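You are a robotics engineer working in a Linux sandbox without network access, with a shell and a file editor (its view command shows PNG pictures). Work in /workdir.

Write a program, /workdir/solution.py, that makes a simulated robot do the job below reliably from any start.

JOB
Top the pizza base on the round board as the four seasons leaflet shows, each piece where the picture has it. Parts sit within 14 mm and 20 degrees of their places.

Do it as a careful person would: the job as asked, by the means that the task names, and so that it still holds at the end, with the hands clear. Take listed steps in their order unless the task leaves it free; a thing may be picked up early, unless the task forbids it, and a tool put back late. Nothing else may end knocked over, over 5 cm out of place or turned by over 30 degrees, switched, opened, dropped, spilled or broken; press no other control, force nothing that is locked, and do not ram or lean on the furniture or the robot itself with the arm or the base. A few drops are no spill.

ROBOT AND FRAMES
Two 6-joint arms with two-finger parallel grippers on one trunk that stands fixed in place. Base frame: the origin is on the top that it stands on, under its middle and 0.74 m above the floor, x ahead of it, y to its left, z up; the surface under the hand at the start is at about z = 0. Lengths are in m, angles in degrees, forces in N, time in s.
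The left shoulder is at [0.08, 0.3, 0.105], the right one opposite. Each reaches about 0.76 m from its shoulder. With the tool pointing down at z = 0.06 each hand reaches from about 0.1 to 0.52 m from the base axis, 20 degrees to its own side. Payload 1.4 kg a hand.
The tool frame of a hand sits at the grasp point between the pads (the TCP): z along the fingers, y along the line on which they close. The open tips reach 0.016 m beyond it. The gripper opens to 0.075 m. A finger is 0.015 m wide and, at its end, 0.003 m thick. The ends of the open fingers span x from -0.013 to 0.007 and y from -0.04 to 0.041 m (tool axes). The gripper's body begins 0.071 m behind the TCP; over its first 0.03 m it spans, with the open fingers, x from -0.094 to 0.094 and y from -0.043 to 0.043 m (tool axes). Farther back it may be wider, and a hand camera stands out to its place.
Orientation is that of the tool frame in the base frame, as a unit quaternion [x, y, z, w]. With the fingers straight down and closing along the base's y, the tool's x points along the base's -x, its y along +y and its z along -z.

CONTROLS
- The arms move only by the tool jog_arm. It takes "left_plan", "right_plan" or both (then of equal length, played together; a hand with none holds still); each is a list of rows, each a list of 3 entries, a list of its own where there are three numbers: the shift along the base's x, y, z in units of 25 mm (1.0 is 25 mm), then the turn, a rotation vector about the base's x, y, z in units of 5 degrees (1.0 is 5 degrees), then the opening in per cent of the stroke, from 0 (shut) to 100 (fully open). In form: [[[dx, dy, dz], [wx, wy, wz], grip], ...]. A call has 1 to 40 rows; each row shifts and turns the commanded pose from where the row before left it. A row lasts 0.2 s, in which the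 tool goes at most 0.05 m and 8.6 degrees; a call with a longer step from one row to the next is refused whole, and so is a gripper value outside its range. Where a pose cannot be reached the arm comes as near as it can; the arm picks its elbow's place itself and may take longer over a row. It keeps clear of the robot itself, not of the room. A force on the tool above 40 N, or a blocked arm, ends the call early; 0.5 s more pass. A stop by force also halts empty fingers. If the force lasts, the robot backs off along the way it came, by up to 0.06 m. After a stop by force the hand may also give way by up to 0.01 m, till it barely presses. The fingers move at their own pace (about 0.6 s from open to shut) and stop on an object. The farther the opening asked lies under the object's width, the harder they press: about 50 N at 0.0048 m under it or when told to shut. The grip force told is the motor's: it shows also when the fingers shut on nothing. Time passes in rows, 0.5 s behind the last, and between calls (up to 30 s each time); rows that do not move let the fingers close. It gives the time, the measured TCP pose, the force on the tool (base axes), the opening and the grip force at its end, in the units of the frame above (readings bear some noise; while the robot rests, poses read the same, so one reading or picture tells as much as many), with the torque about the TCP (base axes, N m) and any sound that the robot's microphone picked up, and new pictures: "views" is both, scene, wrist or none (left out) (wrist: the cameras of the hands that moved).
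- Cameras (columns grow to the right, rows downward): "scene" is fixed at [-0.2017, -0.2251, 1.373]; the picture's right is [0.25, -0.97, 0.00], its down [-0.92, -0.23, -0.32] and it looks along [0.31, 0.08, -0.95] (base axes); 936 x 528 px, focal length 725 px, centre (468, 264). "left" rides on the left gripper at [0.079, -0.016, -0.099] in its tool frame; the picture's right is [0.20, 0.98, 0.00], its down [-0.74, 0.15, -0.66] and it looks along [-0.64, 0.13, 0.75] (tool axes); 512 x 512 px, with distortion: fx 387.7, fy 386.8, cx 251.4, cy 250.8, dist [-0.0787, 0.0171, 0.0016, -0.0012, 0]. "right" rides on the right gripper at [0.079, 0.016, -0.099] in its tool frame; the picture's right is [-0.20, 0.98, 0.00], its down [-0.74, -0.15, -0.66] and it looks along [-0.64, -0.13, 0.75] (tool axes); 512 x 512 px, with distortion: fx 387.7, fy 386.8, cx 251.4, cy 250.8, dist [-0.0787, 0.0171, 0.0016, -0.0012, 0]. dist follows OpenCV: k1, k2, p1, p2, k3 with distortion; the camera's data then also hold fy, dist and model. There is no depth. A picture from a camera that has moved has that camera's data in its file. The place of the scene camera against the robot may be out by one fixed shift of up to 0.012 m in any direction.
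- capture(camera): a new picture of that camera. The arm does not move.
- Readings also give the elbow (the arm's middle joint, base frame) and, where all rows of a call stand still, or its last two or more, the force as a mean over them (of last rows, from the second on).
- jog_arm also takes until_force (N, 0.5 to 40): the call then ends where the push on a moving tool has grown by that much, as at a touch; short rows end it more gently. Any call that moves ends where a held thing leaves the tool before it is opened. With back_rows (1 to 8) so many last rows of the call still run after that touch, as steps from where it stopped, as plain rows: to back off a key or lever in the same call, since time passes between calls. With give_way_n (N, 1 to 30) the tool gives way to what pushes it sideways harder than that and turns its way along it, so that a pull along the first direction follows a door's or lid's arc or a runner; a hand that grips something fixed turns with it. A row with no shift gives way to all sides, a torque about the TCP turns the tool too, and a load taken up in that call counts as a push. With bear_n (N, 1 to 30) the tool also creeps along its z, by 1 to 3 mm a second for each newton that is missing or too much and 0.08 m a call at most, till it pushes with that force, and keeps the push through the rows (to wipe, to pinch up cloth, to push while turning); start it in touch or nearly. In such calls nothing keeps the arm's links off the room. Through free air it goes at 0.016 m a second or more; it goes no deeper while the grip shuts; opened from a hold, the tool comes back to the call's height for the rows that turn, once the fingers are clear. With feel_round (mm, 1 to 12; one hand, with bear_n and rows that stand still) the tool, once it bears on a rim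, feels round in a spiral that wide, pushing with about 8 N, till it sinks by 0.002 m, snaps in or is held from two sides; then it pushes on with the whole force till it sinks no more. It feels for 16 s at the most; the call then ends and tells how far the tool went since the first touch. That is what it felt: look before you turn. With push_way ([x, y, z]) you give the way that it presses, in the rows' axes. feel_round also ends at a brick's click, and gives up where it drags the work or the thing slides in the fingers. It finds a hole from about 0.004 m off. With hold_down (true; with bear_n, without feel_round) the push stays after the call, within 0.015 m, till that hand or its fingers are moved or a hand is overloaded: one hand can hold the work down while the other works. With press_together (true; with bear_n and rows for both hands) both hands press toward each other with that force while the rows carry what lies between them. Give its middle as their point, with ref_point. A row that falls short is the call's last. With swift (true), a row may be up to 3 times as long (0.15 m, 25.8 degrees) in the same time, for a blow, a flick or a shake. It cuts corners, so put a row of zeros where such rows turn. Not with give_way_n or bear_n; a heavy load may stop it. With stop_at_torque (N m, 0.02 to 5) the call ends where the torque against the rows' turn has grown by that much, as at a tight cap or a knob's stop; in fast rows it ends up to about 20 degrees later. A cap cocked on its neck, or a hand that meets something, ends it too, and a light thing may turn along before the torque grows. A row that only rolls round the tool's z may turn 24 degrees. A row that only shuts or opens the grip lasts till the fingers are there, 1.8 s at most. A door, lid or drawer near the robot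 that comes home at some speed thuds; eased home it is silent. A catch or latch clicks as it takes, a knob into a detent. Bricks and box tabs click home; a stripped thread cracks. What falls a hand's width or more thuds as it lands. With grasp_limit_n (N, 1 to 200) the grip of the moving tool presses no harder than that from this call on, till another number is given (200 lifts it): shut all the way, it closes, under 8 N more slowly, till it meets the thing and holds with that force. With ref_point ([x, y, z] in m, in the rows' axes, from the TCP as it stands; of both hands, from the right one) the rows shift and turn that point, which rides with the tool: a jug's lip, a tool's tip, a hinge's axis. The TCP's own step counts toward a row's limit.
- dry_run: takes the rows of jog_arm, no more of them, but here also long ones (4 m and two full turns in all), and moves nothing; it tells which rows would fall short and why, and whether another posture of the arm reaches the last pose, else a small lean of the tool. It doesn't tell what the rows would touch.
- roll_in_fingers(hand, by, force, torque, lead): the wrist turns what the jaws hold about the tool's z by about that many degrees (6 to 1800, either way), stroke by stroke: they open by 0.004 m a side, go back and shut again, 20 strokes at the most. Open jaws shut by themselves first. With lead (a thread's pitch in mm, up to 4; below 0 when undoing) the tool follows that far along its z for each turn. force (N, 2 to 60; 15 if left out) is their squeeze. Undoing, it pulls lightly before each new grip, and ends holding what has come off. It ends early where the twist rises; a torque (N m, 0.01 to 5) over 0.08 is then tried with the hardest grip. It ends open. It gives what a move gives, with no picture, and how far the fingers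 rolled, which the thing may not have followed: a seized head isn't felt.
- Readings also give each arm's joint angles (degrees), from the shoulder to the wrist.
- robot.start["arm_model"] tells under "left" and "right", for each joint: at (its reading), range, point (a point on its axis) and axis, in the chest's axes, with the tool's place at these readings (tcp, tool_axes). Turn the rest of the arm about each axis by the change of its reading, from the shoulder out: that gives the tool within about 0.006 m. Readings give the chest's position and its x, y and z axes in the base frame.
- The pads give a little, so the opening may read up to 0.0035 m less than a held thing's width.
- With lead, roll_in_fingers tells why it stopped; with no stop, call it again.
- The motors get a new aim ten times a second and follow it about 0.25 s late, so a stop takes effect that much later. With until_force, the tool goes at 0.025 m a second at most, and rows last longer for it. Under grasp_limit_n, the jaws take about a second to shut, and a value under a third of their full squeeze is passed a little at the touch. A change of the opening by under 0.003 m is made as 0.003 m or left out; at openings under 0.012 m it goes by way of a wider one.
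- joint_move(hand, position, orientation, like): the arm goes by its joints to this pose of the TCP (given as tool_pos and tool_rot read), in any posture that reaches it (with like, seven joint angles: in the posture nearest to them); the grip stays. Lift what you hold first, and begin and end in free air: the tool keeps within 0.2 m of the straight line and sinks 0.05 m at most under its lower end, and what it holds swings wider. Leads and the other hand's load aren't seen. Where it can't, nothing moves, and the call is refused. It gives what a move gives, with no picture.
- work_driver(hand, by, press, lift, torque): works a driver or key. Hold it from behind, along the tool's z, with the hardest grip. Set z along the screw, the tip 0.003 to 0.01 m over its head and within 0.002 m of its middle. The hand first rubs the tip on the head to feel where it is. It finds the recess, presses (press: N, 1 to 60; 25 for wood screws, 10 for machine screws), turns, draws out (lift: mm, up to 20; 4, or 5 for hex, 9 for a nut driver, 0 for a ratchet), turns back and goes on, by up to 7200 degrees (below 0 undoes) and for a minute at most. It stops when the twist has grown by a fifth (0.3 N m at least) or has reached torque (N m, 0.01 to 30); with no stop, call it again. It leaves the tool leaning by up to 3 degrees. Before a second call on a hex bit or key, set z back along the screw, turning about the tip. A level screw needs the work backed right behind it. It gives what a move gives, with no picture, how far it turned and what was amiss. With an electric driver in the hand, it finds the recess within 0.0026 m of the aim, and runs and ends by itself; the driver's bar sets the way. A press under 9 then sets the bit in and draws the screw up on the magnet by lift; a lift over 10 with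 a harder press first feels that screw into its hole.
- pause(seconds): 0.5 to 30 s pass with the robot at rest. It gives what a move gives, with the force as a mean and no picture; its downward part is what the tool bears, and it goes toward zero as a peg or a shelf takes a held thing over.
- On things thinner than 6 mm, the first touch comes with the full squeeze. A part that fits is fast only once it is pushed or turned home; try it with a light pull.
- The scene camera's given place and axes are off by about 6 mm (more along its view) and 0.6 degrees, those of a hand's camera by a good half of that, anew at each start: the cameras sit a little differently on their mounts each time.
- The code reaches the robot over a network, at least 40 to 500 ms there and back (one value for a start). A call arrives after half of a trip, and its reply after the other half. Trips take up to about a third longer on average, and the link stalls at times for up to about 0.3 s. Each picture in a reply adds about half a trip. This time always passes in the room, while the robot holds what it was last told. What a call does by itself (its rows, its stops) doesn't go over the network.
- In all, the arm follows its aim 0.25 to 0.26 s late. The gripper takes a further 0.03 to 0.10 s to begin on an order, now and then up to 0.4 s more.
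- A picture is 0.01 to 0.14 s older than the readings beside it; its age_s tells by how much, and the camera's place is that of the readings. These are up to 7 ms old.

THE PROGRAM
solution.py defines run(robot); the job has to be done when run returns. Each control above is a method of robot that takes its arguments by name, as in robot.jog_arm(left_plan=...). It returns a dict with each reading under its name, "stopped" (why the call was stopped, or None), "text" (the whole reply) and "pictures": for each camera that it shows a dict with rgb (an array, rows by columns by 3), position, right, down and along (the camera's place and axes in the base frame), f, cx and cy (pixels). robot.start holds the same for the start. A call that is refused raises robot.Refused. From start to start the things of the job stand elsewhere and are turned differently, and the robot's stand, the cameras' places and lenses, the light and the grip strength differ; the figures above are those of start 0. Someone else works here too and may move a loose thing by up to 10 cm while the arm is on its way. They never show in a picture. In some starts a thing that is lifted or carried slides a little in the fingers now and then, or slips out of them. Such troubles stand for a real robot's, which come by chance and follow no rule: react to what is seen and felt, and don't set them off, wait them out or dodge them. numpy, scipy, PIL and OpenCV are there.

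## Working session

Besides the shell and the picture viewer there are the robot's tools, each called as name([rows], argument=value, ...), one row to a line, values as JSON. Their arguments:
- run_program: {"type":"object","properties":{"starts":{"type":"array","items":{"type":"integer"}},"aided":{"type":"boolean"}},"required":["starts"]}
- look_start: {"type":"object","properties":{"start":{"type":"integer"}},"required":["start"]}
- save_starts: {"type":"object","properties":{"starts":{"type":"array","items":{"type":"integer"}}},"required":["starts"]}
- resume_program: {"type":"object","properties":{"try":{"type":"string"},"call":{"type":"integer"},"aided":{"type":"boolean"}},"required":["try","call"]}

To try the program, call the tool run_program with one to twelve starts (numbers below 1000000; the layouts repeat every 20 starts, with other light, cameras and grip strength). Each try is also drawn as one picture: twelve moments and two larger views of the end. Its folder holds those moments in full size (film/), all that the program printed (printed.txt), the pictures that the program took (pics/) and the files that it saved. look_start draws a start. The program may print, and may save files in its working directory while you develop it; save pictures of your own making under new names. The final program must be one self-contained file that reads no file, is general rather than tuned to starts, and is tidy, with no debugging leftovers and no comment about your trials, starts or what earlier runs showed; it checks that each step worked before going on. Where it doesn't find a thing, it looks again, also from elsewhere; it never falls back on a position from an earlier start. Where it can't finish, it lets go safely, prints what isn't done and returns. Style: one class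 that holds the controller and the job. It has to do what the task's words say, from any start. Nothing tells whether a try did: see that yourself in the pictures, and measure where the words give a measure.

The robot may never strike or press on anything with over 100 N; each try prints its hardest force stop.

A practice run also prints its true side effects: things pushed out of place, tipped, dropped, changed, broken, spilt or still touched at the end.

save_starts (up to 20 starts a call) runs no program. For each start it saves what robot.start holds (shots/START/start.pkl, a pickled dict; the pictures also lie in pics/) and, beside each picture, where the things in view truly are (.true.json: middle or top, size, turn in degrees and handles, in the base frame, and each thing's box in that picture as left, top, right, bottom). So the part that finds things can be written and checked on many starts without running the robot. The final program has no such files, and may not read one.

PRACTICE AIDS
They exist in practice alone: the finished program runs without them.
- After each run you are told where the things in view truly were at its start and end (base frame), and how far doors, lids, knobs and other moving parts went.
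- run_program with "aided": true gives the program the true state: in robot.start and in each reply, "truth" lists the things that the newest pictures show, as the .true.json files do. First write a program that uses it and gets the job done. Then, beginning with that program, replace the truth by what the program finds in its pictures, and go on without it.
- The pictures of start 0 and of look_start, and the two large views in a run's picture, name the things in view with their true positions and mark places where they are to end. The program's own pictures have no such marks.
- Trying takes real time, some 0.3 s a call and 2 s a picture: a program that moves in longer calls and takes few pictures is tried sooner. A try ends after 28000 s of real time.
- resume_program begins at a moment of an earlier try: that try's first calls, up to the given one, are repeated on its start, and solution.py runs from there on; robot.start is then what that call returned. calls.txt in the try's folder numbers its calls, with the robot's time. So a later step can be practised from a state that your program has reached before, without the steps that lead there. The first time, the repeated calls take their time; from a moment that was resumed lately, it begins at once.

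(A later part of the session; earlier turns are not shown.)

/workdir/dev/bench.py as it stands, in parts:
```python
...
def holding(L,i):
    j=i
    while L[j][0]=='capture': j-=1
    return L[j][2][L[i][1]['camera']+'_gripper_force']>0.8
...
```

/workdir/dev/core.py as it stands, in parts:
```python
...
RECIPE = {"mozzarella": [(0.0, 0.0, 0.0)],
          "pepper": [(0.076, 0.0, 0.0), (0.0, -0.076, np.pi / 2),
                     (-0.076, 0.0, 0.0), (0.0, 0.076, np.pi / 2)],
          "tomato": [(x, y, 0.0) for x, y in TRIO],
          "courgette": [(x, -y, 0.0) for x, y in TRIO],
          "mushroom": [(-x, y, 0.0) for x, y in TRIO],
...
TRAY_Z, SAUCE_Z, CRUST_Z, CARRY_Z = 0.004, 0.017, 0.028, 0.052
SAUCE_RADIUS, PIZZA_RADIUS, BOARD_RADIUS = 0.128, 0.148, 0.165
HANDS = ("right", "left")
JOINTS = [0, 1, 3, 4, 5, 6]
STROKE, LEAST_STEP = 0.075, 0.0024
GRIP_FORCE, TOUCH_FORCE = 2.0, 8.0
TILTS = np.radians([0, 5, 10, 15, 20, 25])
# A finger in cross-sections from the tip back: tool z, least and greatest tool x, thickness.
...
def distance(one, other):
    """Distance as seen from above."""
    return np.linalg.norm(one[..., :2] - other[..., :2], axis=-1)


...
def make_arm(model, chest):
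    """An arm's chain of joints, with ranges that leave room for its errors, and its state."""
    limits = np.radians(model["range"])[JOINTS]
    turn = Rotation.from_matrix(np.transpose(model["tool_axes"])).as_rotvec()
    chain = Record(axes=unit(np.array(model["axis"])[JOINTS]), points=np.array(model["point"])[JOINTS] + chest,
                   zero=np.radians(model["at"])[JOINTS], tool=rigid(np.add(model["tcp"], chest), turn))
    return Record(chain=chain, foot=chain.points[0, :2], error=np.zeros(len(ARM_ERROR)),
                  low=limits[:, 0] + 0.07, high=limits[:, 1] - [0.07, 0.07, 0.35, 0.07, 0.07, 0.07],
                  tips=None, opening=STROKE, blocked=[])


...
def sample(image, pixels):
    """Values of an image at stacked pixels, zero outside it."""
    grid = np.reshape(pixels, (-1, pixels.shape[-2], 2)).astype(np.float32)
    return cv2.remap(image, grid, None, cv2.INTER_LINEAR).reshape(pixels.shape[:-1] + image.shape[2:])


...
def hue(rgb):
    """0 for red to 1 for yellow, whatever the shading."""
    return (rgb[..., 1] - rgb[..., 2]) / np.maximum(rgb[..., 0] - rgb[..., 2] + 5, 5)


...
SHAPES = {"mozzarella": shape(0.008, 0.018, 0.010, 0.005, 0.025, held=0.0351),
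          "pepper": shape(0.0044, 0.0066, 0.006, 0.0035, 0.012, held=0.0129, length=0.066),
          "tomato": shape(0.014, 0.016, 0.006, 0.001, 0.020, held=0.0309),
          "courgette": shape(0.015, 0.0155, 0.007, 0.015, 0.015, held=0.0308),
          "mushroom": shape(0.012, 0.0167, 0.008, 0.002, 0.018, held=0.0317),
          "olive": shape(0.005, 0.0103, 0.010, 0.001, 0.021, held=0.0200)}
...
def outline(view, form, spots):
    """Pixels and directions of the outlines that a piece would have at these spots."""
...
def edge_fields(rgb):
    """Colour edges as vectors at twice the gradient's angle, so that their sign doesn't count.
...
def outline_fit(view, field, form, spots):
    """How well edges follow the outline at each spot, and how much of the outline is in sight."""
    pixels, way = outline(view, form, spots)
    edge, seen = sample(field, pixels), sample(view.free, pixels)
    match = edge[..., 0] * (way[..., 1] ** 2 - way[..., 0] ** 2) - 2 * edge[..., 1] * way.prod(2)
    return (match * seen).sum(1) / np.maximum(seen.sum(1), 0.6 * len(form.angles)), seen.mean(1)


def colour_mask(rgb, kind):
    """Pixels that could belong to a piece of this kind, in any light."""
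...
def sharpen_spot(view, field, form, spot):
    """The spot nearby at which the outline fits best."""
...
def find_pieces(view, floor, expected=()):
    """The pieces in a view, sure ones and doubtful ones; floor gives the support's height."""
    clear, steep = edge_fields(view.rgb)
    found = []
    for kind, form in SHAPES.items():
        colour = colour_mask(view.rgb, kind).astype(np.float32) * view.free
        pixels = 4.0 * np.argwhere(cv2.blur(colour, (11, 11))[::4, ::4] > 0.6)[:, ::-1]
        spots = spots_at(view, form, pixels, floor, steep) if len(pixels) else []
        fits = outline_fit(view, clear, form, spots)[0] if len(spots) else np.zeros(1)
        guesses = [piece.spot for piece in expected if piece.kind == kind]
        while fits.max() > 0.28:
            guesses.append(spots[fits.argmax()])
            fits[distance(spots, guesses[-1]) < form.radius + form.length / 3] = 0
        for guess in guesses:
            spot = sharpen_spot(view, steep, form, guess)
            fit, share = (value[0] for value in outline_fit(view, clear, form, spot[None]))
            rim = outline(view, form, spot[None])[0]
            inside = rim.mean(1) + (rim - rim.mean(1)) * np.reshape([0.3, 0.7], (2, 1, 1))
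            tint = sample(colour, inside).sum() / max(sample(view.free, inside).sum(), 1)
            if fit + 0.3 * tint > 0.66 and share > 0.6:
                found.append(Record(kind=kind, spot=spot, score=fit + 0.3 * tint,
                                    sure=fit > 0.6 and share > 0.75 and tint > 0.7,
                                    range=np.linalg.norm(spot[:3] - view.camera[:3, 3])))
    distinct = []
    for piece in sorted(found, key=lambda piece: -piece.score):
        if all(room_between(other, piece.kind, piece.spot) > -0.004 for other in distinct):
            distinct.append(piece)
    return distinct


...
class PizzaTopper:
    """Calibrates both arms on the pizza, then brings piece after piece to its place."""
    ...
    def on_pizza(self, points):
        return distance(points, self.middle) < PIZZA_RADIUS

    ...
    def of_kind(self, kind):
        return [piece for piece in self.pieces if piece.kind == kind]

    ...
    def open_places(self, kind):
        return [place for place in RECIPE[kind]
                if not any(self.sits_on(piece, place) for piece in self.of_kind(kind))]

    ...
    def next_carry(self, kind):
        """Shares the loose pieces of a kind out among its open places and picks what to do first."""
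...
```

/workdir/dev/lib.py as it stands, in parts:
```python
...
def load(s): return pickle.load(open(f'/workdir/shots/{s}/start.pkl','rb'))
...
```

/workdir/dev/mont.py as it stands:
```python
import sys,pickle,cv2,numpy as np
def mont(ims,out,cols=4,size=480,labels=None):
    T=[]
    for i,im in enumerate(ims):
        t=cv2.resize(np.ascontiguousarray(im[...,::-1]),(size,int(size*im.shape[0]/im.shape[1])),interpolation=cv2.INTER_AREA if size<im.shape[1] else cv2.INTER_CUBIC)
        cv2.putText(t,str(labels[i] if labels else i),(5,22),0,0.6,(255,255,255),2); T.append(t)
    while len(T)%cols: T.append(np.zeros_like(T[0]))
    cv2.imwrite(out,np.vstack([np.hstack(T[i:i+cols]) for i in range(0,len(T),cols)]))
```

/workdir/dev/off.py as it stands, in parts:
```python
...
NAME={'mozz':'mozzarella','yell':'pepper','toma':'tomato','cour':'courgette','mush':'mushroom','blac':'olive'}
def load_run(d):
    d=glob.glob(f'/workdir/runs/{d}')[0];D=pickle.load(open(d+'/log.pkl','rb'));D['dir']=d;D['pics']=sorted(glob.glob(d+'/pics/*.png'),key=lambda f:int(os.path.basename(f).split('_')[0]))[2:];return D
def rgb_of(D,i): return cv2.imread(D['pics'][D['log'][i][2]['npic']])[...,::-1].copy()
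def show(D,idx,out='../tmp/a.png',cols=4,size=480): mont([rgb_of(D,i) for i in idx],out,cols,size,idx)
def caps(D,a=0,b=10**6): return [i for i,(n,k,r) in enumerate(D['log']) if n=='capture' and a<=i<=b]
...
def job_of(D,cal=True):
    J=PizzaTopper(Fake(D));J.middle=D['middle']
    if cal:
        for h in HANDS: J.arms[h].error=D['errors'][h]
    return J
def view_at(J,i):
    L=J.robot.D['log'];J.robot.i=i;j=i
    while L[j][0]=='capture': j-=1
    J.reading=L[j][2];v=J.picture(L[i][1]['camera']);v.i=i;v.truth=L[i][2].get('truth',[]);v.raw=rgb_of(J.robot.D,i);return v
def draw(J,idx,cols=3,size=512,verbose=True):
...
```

```bash
cd /workdir; head -22 runs/021_start6/printed.txt
```

```text
[0, 10, 80, 70, 90, 0] [0.0, 9.8, 0.0, 80.2, 69.8, 89.8, 0.1] [-2.7, 0.8, -1.8] [0.0, 0.01, 0.01] []
[0, 20, 70, 72, 90, 0] [-0.1, 19.7, 0.0, 70.2, 71.3, 90.0, 0.1] [-2.3, 0.7, -0.8] [-0.02, -0.07, -0.02] []
[0, 20, 70, 76, 90, 0] [0.0, 20.2, 0.0, 69.8, 75.9, 90.0, 0.2] [-3.1, 0.8, -1.5] [0.01, -0.03, 0.02] []
[0, 20, 70, 80, 90, 0] [0.0, 20.1, 0.0, 70.1, 79.8, 90.0, 0.2] [-0.8, -0.5, -1.2] [0.01, -0.05, -0.04] []
[0, 20, 70, 84, 90, 0] [0.0, 20.3, 0.0, 69.9, 82.2, 90.1, 0.2] [3.0, 1.0, 0.8] [-0.02, -0.1, 0.0] []
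[0, 20, 70, 76, 90, 0] [0.2, 20.1, 0.0, 69.8, 76.3, 90.0, 0.2] [1.2, 0.1, 1.1] [0.03, 0.01, 0.04] []
[0, 20, 70, 72, 90, 38] [0.0, 19.9, 0.0, 70.2, 72.1, 90.0, 37.6] [0.0, -0.2, -0.2] [0.03, 0.04, 0.01] []
[0, 20, 70, 76, 90, 38] [0.0, 19.9, 0.0, 69.8, 76.1, 90.0, 37.9] [-3.8, 0.3, -2.4] [-0.01, -0.04, -0.05] []
[0, 20, 70, 80, 90, 38] [0.0, 20.4, 0.0, 69.5, 79.9, 90.1, 37.9] [2.7, -0.6, 0.7] [-0.01, 0.01, -0.01] []
[0, 20, 70, 84, 90, 38] [-0.2, 20.2, 0.0, 69.9, 82.2, 90.0, 37.9] [-0.3, -0.1, -1.7] [0.02, -0.15, 0.03] []
[0, 20, 70, 76, 90, 38] [0.0, 19.8, 0.0, 70.2, 76.2, 89.9, 37.9] [-2.5, 0.3, -2.1] [0.02, 0.01, -0.03] []
[0, 35, 60, 72, 90, 38] [-0.2, 34.3, 0.0, 61.4, 71.1, 89.9, 37.9] [-4.2, 0.4, -0.7] [0.0, 0.04, 0.01] []
[0, 35, 60, 78, 90, 38] [-0.3, 35.0, 0.0, 60.0, 77.8, 90.0, 37.9] [-0.9, -0.6, 0.3] [0.01, 0.0, -0.01] []
[0, 35, 60, 82, 90, 38] [-0.3, 35.0, 0.0, 60.0, 79.9, 90.0, 37.8] [2.9, -0.7, 0.2] [0.02, -0.18, 0.02] []
[0, 35, 60, 72, 90, 38] [-0.1, 35.2, 0.0, 59.2, 72.6, 90.0, 37.8] [0.1, 0.7, 1.2] [0.0, -0.01, -0.03] []
[0, 35, 50, 72, 90, 38] [-0.1, 34.9, 0.0, 50.1, 72.2, 89.9, 37.8] [1.3, -0.2, 0.1] [-0.01, 0.01, 0.01] []
[0, 35, 50, 78, 90, 38] [0.1, 35.0, 0.0, 49.6, 78.0, 90.0, 37.9] [-4.2, 0.2, -1.7] [-0.02, 0.0, -0.07] []
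[0, 35, 50, 82, 90, 38] [0.0, 35.2, 0.0, 49.5, 78.9, 89.9, 38.0] [-4.4, -0.2, -3.5] [0.0, -0.28, -0.01] []
[0, 35, 50, 72, 90, 38] [-0.1, 34.8, 0.0, 50.6, 72.1, 89.9, 38.0] [-2.7, 0.1, -1.7] [0.01, 0.01, -0.01] []
[0, 35, 44, 72, 90, 38] [0.1, 34.8, 0.0, 45.2, 71.2, 89.9, 38.0] [4.5, 0.6, 1.2] [0.01, 0.04, 0.01] []
[0, 35, 44, 78, 90, 38] [-0.1, 34.9, 0.0, 44.8, 77.4, 89.9, 38.0] [3.6, 0.4, 1.7] [-0.01, 0.02, 0.05] []
[0, 35, 44, 82, 90, 38] [-0.1, 34.4, 0.0, 45.4, 78.4, 89.9, 38.0] [3.4, -0.1, 1.3] [0.0, -0.25, 0.0] []
```

```bash
cd /workdir/dev; cat > x.py <<'E'
from off import *
D=load_run('019_start3');J=job_of(D);L=D['log']
T=[t for t in L[0][2]['truth'] if 'pepper' in t['name']];print([t['centre'] for t in T])
idx=[]
for i in caps(D,0,152):
    if L[i][1]['camera']!='left': continue
    v=view_at(J,i);s=np.array([[.213,.373,.004,np.pi/2]])
    rim=outline(v,SHAPES['pepper'],s)[0]
    if sample(v.free,rim).mean()>.7: idx.append(i)
print(idx);draw(J,idx[:9],3,440)
E
python x.py
```

```text
[[0.21, 0.373, 0.01], [0.21, 0.257, 0.01], [0.265, 0.373, 0.01], [0.265, 0.257, 0.01]]
[60, 133]
60 pepp[268. 373.]1.17 toma[426. 315.]1.15 toma[426. 389.]1.14 pepp[268. 257.]1.11 mush[349. 315.]1.09 mush[349. 391.]1.04 pepp[213. 373.]1.03?
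133 toma[423. 388.]1.16? toma[423. 313.]1.15 pepp[266. 256.]1.15 mush[346. 314.]1.14 pepp[266. 372.]1.10? pepp[212. 256.]0.98? pepp[212. 373.]0.95? oliv[247. 257.]0.67?
```

View /workdir/tmp/a.png

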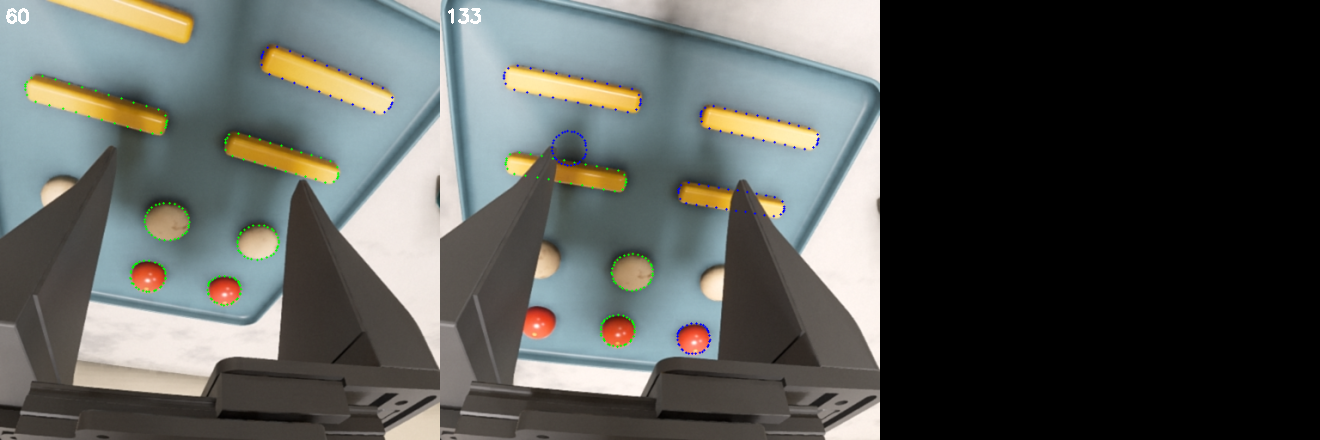

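```bash
cd /workdir/dev; cat bench.py
```

```text
"""detection benchmark on recorded aided runs"""
from off import *
import sys, collections
from multiprocessing import Pool
def holding(L,i):
    j=i
    while L[j][0]=='capture': j-=1
    return L[j][2][L[i][1]['camera']+'_gripper_force']>0.8
def one(run):
    D=load_run(run);J=job_of(D);L=D['log'];out=[];S=collections.defaultdict(list)
    for i in caps(D):
        if holding(L,i): continue
        v=view_at(J,i);P=[p for p in find_pieces(v,J.floor) if getattr(p,'sure',True)]
        T=[Record(kind=NAME[t['name'][:4]],c=np.array(t['centre']),yaw=np.radians(t.get('turn',t.get('yaw',0)))) for t in v.truth if t['name'][:4] in NAME]
        for p in P:
            m=[t for t in T if distance(t.c,p.spot)<0.02]
            if not m:
                if len(v.truth)<16: out.append(f'{run} {i} FALSE {p.kind} {(p.spot[:2]*1e3).round()} {p.score:.2f} r{p.range:.2f}')
            elif all(t.kind!=p.kind for t in m): out.append(f'{run} {i} WRONG {p.kind} is {m[0].kind} {p.score:.2f} r{p.range:.2f}')
            else: S[p.kind].append(p.score)
        for t in T:
            q=Record(kind=t.kind,spot=np.r_[t.c[:2],J.floor(t.c),t.yaw])
            if in_plain_sight(v,q) and not any(distance(t.c,p.spot)<0.02 for p in P): out.append(f'{run} {i} miss {t.kind} {(t.c[:2]*1e3).round()}')
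    return out,{k:(len(s),round(float(np.percentile(s,3)),2)) for k,s in S.items()}
if __name__=='__main__':
    cv2.setNumThreads(1)
    for out,S in Pool(2).imap(one,sys.argv[1:]):
        print('\n'.join(out));print(S)
```

```bash
cd /workdir/dev; python - <<'E'
s=open('core.py').read()
s=s.replace("found.append(Record(kind=kind, spot=spot, score=fit + 0.3 * tint,\n","found.append(Record(kind=kind, spot=spot, score=fit + 0.3 * tint, dbg=(fit, tint, share),\n")
open('core.py','w').write(s)
E
cat > bench2.py <<'E'
from off import *
import sys
from multiprocessing import Pool
from bench import holding
def one(run):
    D=load_run(run);J=job_of(D);L=D['log'];out=[]
    for i in caps(D):
        if holding(L,i): continue
        v=view_at(J,i);P=find_pieces(v,J.floor)
        T=[Record(kind=NAME[t['name'][:4]],c=np.array(t['centre'])) for t in v.truth if t['name'][:4] in NAME]
        for p in P:
            m=[t for t in T if distance(t.c,p.spot)<0.026]
            lab='ok' if any(t.kind==p.kind for t in m) else 'wrong' if m else 'false' if len(v.truth)<16 else 'unk'
            out.append((run,i,p.kind,lab,*p.dbg,p.range,*p.spot[:2],distance(p.spot,J.middle)))
    return out
if __name__=='__main__':
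    cv2.setNumThreads(1)
    pickle.dump(sum(Pool(2).map(one,sys.argv[1:]),[]),open('../tmp/dets.pkl','wb'))
E
time python bench2.py 016_start18 017_start1 017_start2 017_start5 017_start7 018_start3 019_start1 019_start3 019_start6 019_start9
python - <<'E'
import pickle,numpy as np,collections
R=pickle.load(open('/workdir/tmp/dets.pkl','rb'))
print(collections.Counter((r[2],r[3]) for r in R))
for r in sorted(R,key=lambda r:-(r[4]+.3*r[5])):
    if r[3] in('wrong','false') and r[4]+.3*r[5]>0.8 : print(*r[:4],np.round(r[4:],2))
print('true but unsure')
c=collections.Counter()
for r in R:
    if r[3]=='ok' and r[6]>.75 and not(r[4]>.6 and r[5]>.7): c[r[2],round(r[4]+.3*r[5],1)]+=1
print(sorted(c.items()))
E
```

```text
multiprocessing.pool.RemoteTraceback: 
"""
Traceback (most recent call last):
  File "/workdir/dev/bench2.py", line 6, in one
    D=load_run(run);J=job_of(D);L=D['log'];out=[]
  File "/workdir/dev/off.py", line 8, in load_run
    d=glob.glob(f'/workdir/runs/{d}')[0];D=pickle.load(open(d+'/log.pkl','rb'));D['dir']=d;D['pics']=sorted(glob.glob(d+'/pics/*.png'),key=lambda f:int(os.path.basename(f).split('_')[0]))[2:];return D
                                                       ~~~~^^^^^^^^^^^^^^^^^^^
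FileNotFoundError: [Errno 2] No such file or directory: '/workdir/runs/016_start18/log.pkl'
"""

The above exception was the direct cause of the following exception:

Traceback (most recent call last):
  File "/workdir/dev/bench2.py", line 18, in <module>
    pickle.dump(sum(Pool(2).map(one,sys.argv[1:]),[]),open('../tmp/dets.pkl','wb'))
                    ~~~~~~~~~~~^^^^^^^^^^^^^^^^^^
FileNotFoundError: [Errno 2] No such file or directory: '/workdir/runs/016_start18/log.pkl'

real	1m33.806s
user	2m29.290s
sys	0m2.267s
Traceback (most recent call last):
  File "<stdin>", line 2, in <module>
FileNotFoundError: [Errno 2] No such file or directory: '/workdir/tmp/dets.pkl'
```

```bash
cd /workdir/dev; time python bench2.py 017_start1 017_start2 017_start5 017_start7 018_start3 019_start1 019_start3 019_start6 019_start9
cat > dets.py <<'E'
import pickle,numpy as np,collections
R=pickle.load(open('/workdir/tmp/dets.pkl','rb'))
print(collections.Counter((r[2],r[3]) for r in R))
for r in sorted(R,key=lambda r:-(r[4]+.3*r[5])):
    if r[3] in('wrong','false') and r[4]+.3*r[5]>0.8 : print(*r[:4],np.round(r[4:],2))
print('true but unsure')
c=collections.Counter()
for r in R:
    if r[3]=='ok' and r[6]>.75 and not(r[4]>.6 and r[5]>.7): c[r[2],round(float(r[4]+.3*r[5]),1)]+=1
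print(sorted(c.items()))
E
python dets.py
```

```text
multiprocessing.pool.RemoteTraceback: 
"""
Traceback (most recent call last):
  File "/workdir/dev/bench2.py", line 6, in one
    D=load_run(run);J=job_of(D);L=D['log'];out=[]
  File "/workdir/dev/off.py", line 8, in load_run
    d=glob.glob(f'/workdir/runs/{d}')[0];D=pickle.load(open(d+'/log.pkl','rb'));D['dir']=d;D['pics']=sorted(glob.glob(d+'/pics/*.png'),key=lambda f:int(os.path.basename(f).split('_')[0]))[2:];return D
                                                       ~~~~^^^^^^^^^^^^^^^^^^^
FileNotFoundError: [Errno 2] No such file or directory: '/workdir/runs/018_start3/log.pkl'
"""

The above exception was the direct cause of the following exception:

Traceback (most recent call last):
  File "/workdir/dev/bench2.py", line 18, in <module>
    pickle.dump(sum(Pool(2).map(one,sys.argv[1:]),[]),open('../tmp/dets.pkl','wb'))
                    ~~~~~~~~~~~^^^^^^^^^^^^^^^^^^
FileNotFoundError: [Errno 2] No such file or directory: '/workdir/runs/018_start3/log.pkl'

real	1m16.149s
user	2m17.833s
sys	0m1.779s
Traceback (most recent call last):
  File "/workdir/dev/dets.py", line 2, in <module>
    R=pickle.load(open('/workdir/tmp/dets.pkl','rb'))
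                  ~~~~^^^^^^^^^^^^^^^^^^^^^^^^^^^^^^
FileNotFoundError: [Errno 2] No such file or directory: '/workdir/tmp/dets.pkl'
```

```bash
cd /workdir/dev; ls ../runs/*/log.pkl; time python bench2.py 017_start1 017_start2 017_start5 017_start7 019_start1 019_start3 019_start6 019_start9 && python dets.py
```

```text
../runs/004_start0/log.pkl
../runs/005_start0/log.pkl
../runs/005_start13/log.pkl
../runs/005_start18/log.pkl
../runs/005_start4/log.pkl
../runs/006_start0/log.pkl
../runs/006_start18/log.pkl
../runs/007_start0/log.pkl
../runs/008_start0/log.pkl
../runs/008_start13/log.pkl
../runs/008_start18/log.pkl
../runs/008_start4/log.pkl
../runs/017_start1/log.pkl
../runs/017_start2/log.pkl
../runs/017_start3/log.pkl
../runs/017_start5/log.pkl
../runs/017_start6/log.pkl
../runs/017_start7/log.pkl
../runs/019_start1/log.pkl
../runs/019_start3/log.pkl
../runs/019_start6/log.pkl
../runs/019_start9/log.pkl
Counter({('pepper', 'ok'): 417, ('courgette', 'ok'): 278, ('tomato', 'ok'): 271, ('mushroom', 'ok'): 260, ('olive', 'ok'): 155, ('olive', 'unk'): 150, ('mozzarella', 'ok'): 110, ('tomato', 'unk'): 100, ('mushroom', 'unk'): 37, ('mozzarella', 'wrong'): 25, ('mozzarella', 'unk'): 25, ('pepper', 'unk'): 24, ('mushroom', 'wrong'): 15, ('tomato', 'wrong'): 6, ('courgette', 'wrong'): 4, ('courgette', 'unk'): 2, ('olive', 'wrong'): 1, ('pepper', 'wrong'): 1})
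017_start7 243 mushroom wrong [ 0.88  1.    1.    0.15  0.39 -0.14  0.06]
019_start3 82 mushroom wrong [0.8  1.   1.   0.29 0.35 0.01 0.01]
019_start6 329 mozzarella wrong [0.8  1.   0.62 0.27 0.32 0.39 0.39]
019_start9 261 mozzarella wrong [0.77 1.   0.69 0.21 0.4  0.25 0.36]
017_start2 107 mushroom wrong [ 0.77  1.    1.    0.3   0.36 -0.09  0.02]
017_start5 7 mozzarella wrong [0.76 1.   1.   0.35 0.36 0.14 0.23]
019_start9 384 mushroom wrong [ 0.76  1.    1.    0.28  0.36 -0.09  0.01]
019_start6 276 mushroom wrong [ 0.81  0.82  1.    0.18  0.42 -0.05  0.1 ]
019_start1 48 mozzarella wrong [0.74 1.   1.   0.29 0.34 0.23 0.23]
019_start1 390 mushroom wrong [0.74 1.   1.   0.27 0.35 0.01 0.01]
019_start9 101 courgette wrong [0.84 0.68 1.   0.27 0.35 0.21 0.31]
017_start1 48 mozzarella wrong [0.74 1.   1.   0.29 0.34 0.23 0.23]
017_start2 97 mushroom wrong [ 0.74  1.    1.    0.23  0.35 -0.09  0.01]
017_start5 64 mozzarella wrong [0.74 0.99 1.   0.31 0.35 0.29 0.39]
017_start5 52 mozzarella wrong [0.74 1.   1.   0.34 0.35 0.21 0.31]
019_start6 292 mushroom wrong [0.73 1.   1.   0.3  0.33 0.01 0.01]
017_start5 104 mozzarella wrong [0.72 0.99 1.   0.31 0.36 0.29 0.39]
017_start7 103 mozzarella wrong [0.74 0.93 0.69 0.3  0.35 0.28 0.38]
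019_start3 48 mozzarella wrong [0.72 1.   1.   0.28 0.34 0.23 0.23]
019_start9 101 mozzarella wrong [0.74 0.94 1.   0.31 0.34 0.28 0.38]
017_start2 48 mozzarella wrong [0.71 1.   0.72 0.32 0.35 0.21 0.31]
019_start9 118 mushroom wrong [ 0.71  0.99  0.62  0.24  0.35 -0.08  0.02]
019_start6 48 mozzarella wrong [0.71 1.   1.   0.25 0.32 0.24 0.23]
017_start7 50 mozzarella wrong [0.69 1.   1.   0.31 0.35 0.2  0.31]
017_start2 135 mozzarella wrong [0.7  0.89 1.   0.31 0.34 0.28 0.38]
017_start7 48 mozzarella wrong [0.68 0.95 0.78 0.34 0.35 0.13 0.23]
019_start6 46 mozzarella wrong [0.66 0.98 1.   0.34 0.32 0.23 0.23]
017_start2 46 mozzarella wrong [0.65 0.97 0.78 0.34 0.35 0.13 0.23]
019_start9 328 courgette wrong [ 0.85  0.33  0.62  0.18  0.25 -0.06  0.1 ]
019_start9 46 mozzarella wrong [0.67 0.91 1.   0.34 0.34 0.13 0.23]
019_start6 48 mozzarella wrong [0.64 1.01 0.78 0.31 0.33 0.31 0.31]
017_start2 404 mozzarella wrong [ 0.68  0.81  0.62  0.27  0.3  -0.01  0.1 ]
019_start3 189 mushroom wrong [ 0.62  1.    0.66  0.22  0.35 -0.01  0.01]
017_start2 404 courgette wrong [ 0.8   0.3   0.66  0.23  0.25 -0.05  0.1 ]
019_start1 48 mozzarella wrong [0.61 0.89 0.62 0.34 0.34 0.3  0.31]
017_start7 396 mozzarella wrong [ 0.63  0.83  0.75  0.28  0.3  -0.01  0.1 ]
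019_start9 384 mozzarella wrong [0.57 0.99 0.72 0.31 0.31 0.01 0.11]
017_start1 56 courgette wrong [0.77 0.15 0.62 0.26 0.34 0.24 0.24]
true but unsure
[(('mushroom', 0.8), 1), (('mushroom', 0.9), 2), (('olive', 1.0), 6), (('olive', 1.1), 1), (('pepper', 0.7), 4), (('pepper', 0.8), 9), (('pepper', 0.9), 8), (('pepper', 1.0), 12), (('pepper', 1.1), 2), (('tomato', 0.7), 2), (('tomato', 0.8), 12), (('tomato', 0.9), 7)]
real	1m25.712s
user	2m38.333s
sys	0m2.132s
```

```bash
cd /workdir/dev; cat > x.py <<'E'
from off import *
ims=[]
for run,i,xy in (('017_start7',243,(.39,-.14)),('019_start6',276,(.42,-.05)),('019_start9',328,(.25,-.06)),('019_start9',101,(.35,.21))):
    D=load_run(run);J=job_of(D);v=view_at(J,i);clear,steep=edge_fields(v.rgb);im=v.raw.copy()
    p=min(find_pieces(v,J.floor),key=lambda p:distance(p.spot,np.array(xy)))
    for k,c in (('courgette',(0,255,0)),('mushroom',(0,0,255))):
        f=SHAPES[k];s=sharpen_spot(v,steep,f,sharpen_spot(v,steep,f,p.spot));fit=outline_fit(v,clear,f,s[None])
        rim=outline(v,f,s[None])[0];ins=rim.mean(1)+(rim-rim.mean(1))*np.reshape([.3,.7],(2,1,1))
        print(run,k,s*1e3,fit,sample(colour_mask(v.rgb,k).astype(np.float32),ins).mean(),sample(v.rgb,ins)[0].mean((0)))
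        for q in rim[0]: cv2.circle(im,tuple(q.astype(int)),1,c,-1)
    c=rim[0].mean(0).astype(int);pad=lambda a:cv2.copyMakeBorder(a,80,80,80,80,0)[c[1]:c[1]+160,c[0]:c[0]+160]
    ims+=[pad(v.raw),pad(im)]
mont(ims,'../tmp/a.png',4,320,list(range(8)))
E
python x.py
```

```text
017_start7 courgette [ 393.33 -140.84   17.      0.  ] (array([0.88]), array([1.])) 1.0 [195.94 193.53 136.2 ]
017_start7 mushroom [ 393.73 -141.84   17.      0.  ] (array([0.88]), array([1.])) 1.0 [196.48 193.94 136.76]
019_start6 courgette [418.47 -46.09  17.     0.  ] (array([0.81]), array([1.])) 1.0 [191.13 180.49 112.51]
019_start6 mushroom [417.87 -46.29  17.     0.  ] (array([0.81]), array([1.])) 0.8220215 [191.01 180.63 112.44]
019_start9 courgette [252.65 -55.33  17.     0.  ] (array([0.85]), array([0.62])) 0.24691772 [179.36 156.03 121.6 ]
019_start9 mushroom [252.65 -56.33  17.     0.  ] (array([0.77]), array([0.62])) 0.70339966 [211.73 184.11 143.5 ]
019_start9 courgette [348.14 213.28   4.     0.  ] (array([0.84]), array([1.])) 0.68348694 [217.12 193.29 153.43]
019_start9 mushroom [351.54 216.88   4.     0.  ] (array([0.74]), array([1.])) 1.0 [229.07 206.76 167.18]
```

View /workdir/tmp/a.png

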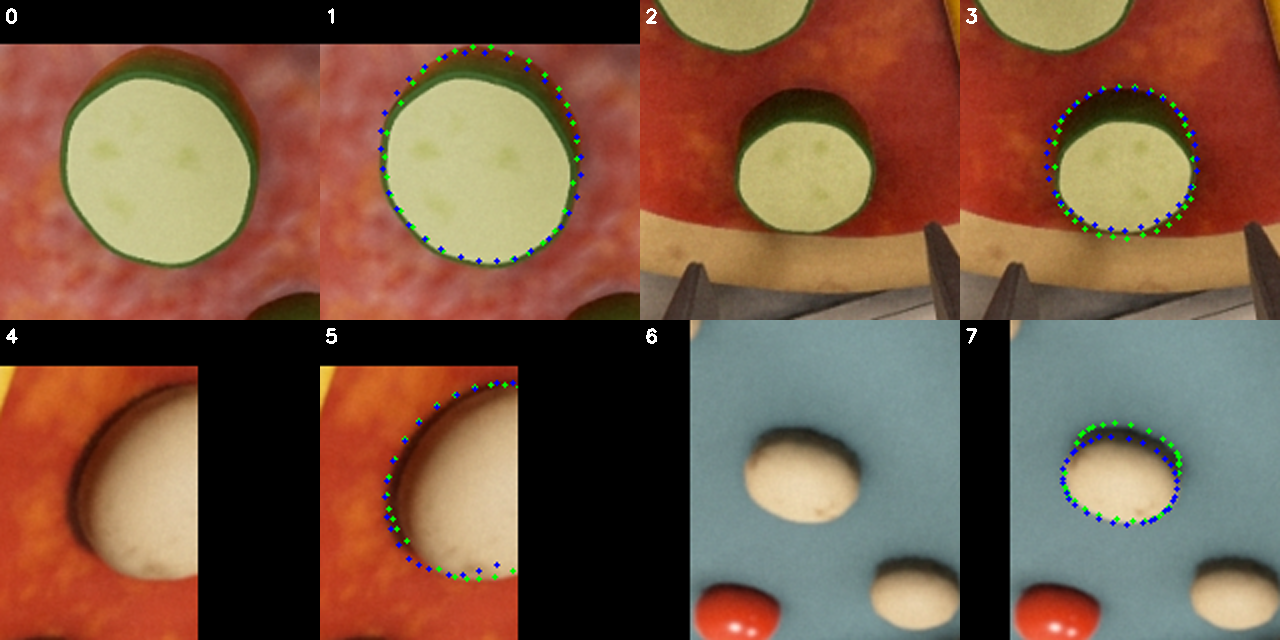

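```bash
cd /workdir/dev; cat > col2.py <<'E'
from off import *
from multiprocessing import Pool
from bench import holding
def one(run):
    D=load_run(run);J=job_of(D);L=D['log'];out=[]
    for i in caps(D):
        if holding(L,i): continue
        v=view_at(J,i);clear,steep=edge_fields(v.rgb)
        off=np.zeros(2)
        T=[Record(kind=NAME[t['name'][:4]],c=np.array(t['centre']),yaw=np.radians(t.get('turn',t.get('yaw',0)))) for t in v.truth if t['name'][:4] in NAME]
        for p in find_pieces(v,J.floor):
            m=[t for t in T if distance(t.c,p.spot)<0.026]
            if not m or p.dbg[2]<.75: continue
            k=min(m,key=lambda t:distance(t.c,p.spot)).kind
            rim=outline(v,SHAPES[p.kind],p.spot[None])[0];ins=rim.mean(1)+(rim-rim.mean(1))*np.reshape([.3,.7],(2,1,1))
            out.append((run,v.hand,i,k,p.range,bool(J.on_pizza(p.spot)),sample(v.rgb,ins)[sample(v.free,ins)>0]))
    return out
if __name__=='__main__':
    cv2.setNumThreads(1)
    pickle.dump(sum(Pool(2).map(one,sys.argv[1:]),[]),open('../tmp/cols.pkl','wb'))
E
time python col2.py 017_start1 017_start2 017_start3 017_start5 017_start7 019_start3 019_start6 019_start9 008_start0 008_start13 008_start4 008_start18
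cat > x.py <<'E'
from off import *
R=pickle.load(open('../tmp/cols.pkl','rb'))
for k in SHAPES:
    for on in (False,True):
        M=[r for r in R if r[3]==k and r[5]==on]
        if not M: continue
        def med(r):
            c=r[6];c=c[c.sum(1)>=np.median(c.sum(1))];return np.median(c,0)
        C=np.array([med(r) for r in M]);q=[0,2,50,98,100]
        print(k[:5],on,len(M),'r/g',np.percentile(C[:,0]/C[:,1],q),'b/g',np.percentile(C[:,2]/C[:,1],q),'hue',np.percentile(hue(C),q),'r',np.percentile(C[:,0],q).round())
E
python x.py
```

```text
mozza False 54 r/g [1.02 1.03 1.05 1.15 1.16] b/g [0.75 0.81 0.9  0.93 0.96] hue [0.43 0.47 0.56 0.69 0.76] r [133. 138. 206. 240. 250.]
mozza True 106 r/g [1.   1.   1.06 1.19 1.31] b/g [0.71 0.76 0.89 0.96 1.  ] hue [0.01 0.37 0.52 0.74 0.78] r [110. 126. 213. 255. 255.]
peppe False 205 r/g [0.87 1.03 1.27 1.6  1.65] b/g [0.05 0.08 0.32 0.81 0.99] hue [0.1  0.55 0.69 0.88 0.95] r [ 70. 122. 235. 255. 255.]
peppe True 273 r/g [1.09 1.14 1.37 1.63 2.07] b/g [0.02 0.05 0.21 0.46 0.75] hue [0.18 0.53 0.67 0.79 0.84] r [119. 139. 215. 255. 255.]
tomat False 196 r/g [1.67 1.81 2.72 3.79 3.99] b/g [0.39 0.48 0.6  0.8  0.82] hue [0.1  0.12 0.19 0.24 0.25] r [ 99. 129. 227. 254. 255.]
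tomat True 177 r/g [1.99 2.17 3.1  4.01 4.27] b/g [0.42 0.44 0.54 0.69 0.77] hue [0.1  0.12 0.17 0.23 0.23] r [ 96. 139. 203. 252. 254.]
courg False 221 r/g [0.99 0.99 1.02 1.1  1.13] b/g [0.52 0.53 0.66 0.72 0.78] hue [0.74 0.76 0.87 0.96 0.97] r [119. 126. 197. 248. 255.]
courg True 165 r/g [0.98 0.99 1.04 1.13 3.11] b/g [0.48 0.51 0.64 0.78 0.8 ] hue [0.19 0.72 0.85 0.95 0.99] r [112. 127. 191. 254. 255.]
mushr False 282 r/g [1.   1.   1.13 1.25 1.31] b/g [0.68 0.72 0.82 0.92 0.98] hue [0.44 0.46 0.53 0.82 0.86] r [106. 153. 227. 255. 255.]
mushr True 103 r/g [1.05 1.06 1.15 1.35 1.41] b/g [0.65 0.65 0.78 0.87 0.88] hue [0.41 0.43 0.52 0.65 0.7 ] r [110. 124. 206. 254. 255.]
olive False 188 r/g [1.18 1.2  1.3  1.41 1.47] b/g [0.74 0.78 0.92 1.04 1.07] hue [-0.28 -0.1   0.17  0.34  0.36] r [ 30.  36.  64.  89. 135.]
olive True 36 r/g [1.22 1.23 1.33 1.52 1.6 ] b/g [0.69 0.72 0.85 1.02 1.05] hue [-0.19 -0.08  0.25  0.37  0.42] r [39. 39. 56. 86. 88.]
real	2m18.664s
user	4m25.524s
sys	0m1.157s
```

```bash
cd /workdir/dev; ls; ls ../shots | head -30; cat ../shots/0/pics/*scene*true.json | head -c 600
```

```text
__pycache__
a1.py
a10.py
a2.py
a3.py
a4.py
a5.py
a6.py
a7.py
a8.py
a9.py
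b1.py
b2.py
b3.py
b4.py
b5.py
b6.py
bench.py
bench2.py
build.sh
c1.py
c2.py
c3.py
col.py
col2.py
core.py
dets.py
devcfg.py
ev.py
held.py
lib.py
mont.py
off.py
rec.py
tail.py
tail1.py
x.py
0
1
10
11
12
13
14
15
16
17
18
19
2
3
4
5
6
7
8
9
{"time_s": 0.0, "things": [{"name": "mozzarella ball", "centre": [0.199, -0.42, 0.017], "size": [0.036, 0.036, 0.025], "yaw": -91.0, "tilt": 0, "foot_top_z": [0.004, 0.029], "box": [610, 318, 629, 337]}, {"name": "yellow pepper strip", "centre": [0.21, 0.273, 0.01], "size": [0.078, 0.013, 0.012], "yaw": -90.0, "tilt": 0, "foot_top_z": [0.004, 0.016], "box": [262, 235, 300, 249]}, {"name": "yellow pepper strip", "centre": [0.21, 0.157, 0.01], "size": [0.078, 0.013, 0.012], "yaw": -90.0, "tilt": 0, "foot_top_z": [0.004, 0.016], "box": [317, 248, 355, 262]}, {"name": "yellow pepper strip", "centr
```

```bash
cd /workdir/dev; cat > plan.py <<'E'
"""offline planner check on all layouts"""
from off import *
import json
from multiprocessing import Pool
def layout(n):
    st=pickle.load(open(f'../shots/{n}/start.pkl','rb'));T={}
    for f in glob.glob(f'../shots/{n}/pics/*.true.json'):
        for t in json.load(open(f))['things']:
            if t['name'][:4] in NAME: T[(t['name'],*t['centre'])]=t
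    return st,list(T.values())
def one(a):
    n,off,wr=a
    st,T=layout(n);J=PizzaTopper(Record(start=st))
    J.pieces=[Record(kind=NAME[t['name'][:4]],spot=np.r_[t['centre'][0]+off,t['centre'][1],TRAY_Z,np.radians(t['yaw'])]) for t in T]
    O=J.of_kind('olive')
    if len(O)<4:
        O.sort(key=lambda p:-p.spot[1]);d=(O[1].spot-O[0].spot)
        while len(O)<4: O.append(Record(kind='olive',spot=O[-1].spot+d));J.pieces.append(O[-1])
    s=np.mean([p.spot[:2] for p in J.pieces if p.kind=='mushroom'],0)
    J.middle=np.array([min((.34,.39),key=lambda x:abs(x+off-s[0]))+off,round((s[1]-.315)/.05)*.05]);J.leaflet_x=J.middle[0]+PIZZA_RADIUS-.005
    J.homes=[Record(kind=p.kind,spot=p.spot.copy()) for p in J.pieces]
    for h in HANDS: J.arms[h].error[3]=np.radians(wr)
    out=[];mx=0
    for k in RECIPE:
        for _ in range(10):
            if not J.open_places(k): break
            c=J.next_carry(k)
            if c is None: out.append('FAIL:'+k);break
            if c.place is None: out.append('relay:'+k[:4]+('P' if J.on_pizza(c.spot) else ''))
            if c.cost>6 or c.tilt>.33: out.append(f'{k[:4]}:{c.cost:.0f}/{np.degrees(c.tilt):.0f}')
            c.piece.spot=c.spot.copy()
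        else: out.append('LOOP:'+k)
    return f'{n} {J.middle} {s} {off} {wr} '+' '.join(out)
if __name__=='__main__':
    cv2.setNumThreads(1)
    A=[(n,0,0) for n in range(20)] if len(sys.argv)<2 else [(int(n),o,w) for n in sys.argv[1:] for o,w in ((.015,-6),(-.015,-6),(.015,6),(-.015,6))]
    for r in Pool(2).imap(one,A): print(r)
E
python - <<'E'
s=open('core.py').read()
s=s.replace("""                  low=limits[:, 0] + 0.07, high=limits[:, 1] - [0.07, 0.07, 0.35, 0.07, 0.07, 0.07],
""","""                  low=limits[:, 0] + MARGINS[0], high=limits[:, 1] - MARGINS[1],
""")
s=s.replace("""JOINTS = [0, 1, 3, 4, 5, 6]
""","""JOINTS = [0, 1, 3, 4, 5, 6]
# Kept from the ends of the joints' ranges: most where a stretched arm magnifies its errors.
MARGINS = np.radians([[5, 5, 40, 5, 5, 8], [5, 5, 20, 15, 5, 8]])
""")
open('core.py','w').write(s)
E
time python plan.py
```

```text
0 [ 0.34 -0.1 ] [0.34 0.21] 0 0 pepp:3/20 toma:6/20
1 [0.34 0.  ] [0.34 0.32] 0 0 
2 [ 0.34 -0.1 ] [0.34 0.21] 0 0 pepp:3/20 toma:6/20
3 [0.34 0.  ] [0.34 0.32] 0 0 
4 [0.39 0.05] [0.39 0.37] 0 0 cour:5/25
5 [ 0.34 -0.1 ] [0.34 0.21] 0 0 FAIL:pepper toma:6/20
6 [0.34 0.  ] [0.34 0.32] 0 0 
7 [ 0.34 -0.1 ] [0.34 0.21] 0 0 pepp:3/20 toma:6/20
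8 [0.34 0.  ] [0.34 0.32] 0 0 
9 [ 0.34 -0.1 ] [0.34 0.21] 0 0 pepp:3/20 toma:6/20
10 [ 0.39 -0.05] [0.4  0.26] 0 0 relay:peppP pepp:13/5 relay:peppP pepp:13/5 toma:5/25
11 [ 0.34 -0.05] [0.34 0.28] 0 0 pepp:5/20 pepp:5/20
12 [ 0.34 -0.05] [0.34 0.26] 0 0 pepp:5/20 pepp:5/20
13 [ 0.39 -0.15] [0.39 0.17] 0 0 pepp:5/20 relay:pepp toma:7/25 relay:toma relay:toma
14 [0.39 0.  ] [0.4  0.32] 0 0 pepp:5/20 pepp:5/20
15 [ 0.39 -0.1 ] [0.4  0.21] 0 0 pepp:5/25 pepp:4/20 pepp:6/20 toma:3/20 toma:6/20 relay:toma
16 [0.39 0.  ] [0.39 0.32] 0 0 pepp:5/20 pepp:5/20
17 [0.34 0.  ] [0.34 0.32] 0 0 
18 [0.39 0.1 ] [0.39 0.4 ] 0 0 mozz:3/20 cour:3/20 cour:6/20 relay:courP cour:11/10
19 [ 0.39 -0.15] [0.4  0.17] 0 0 pepp:5/20 relay:pepp toma:7/25 relay:toma relay:toma
real	0m48.534s
user	1m30.775s
sys	0m0.191s
```

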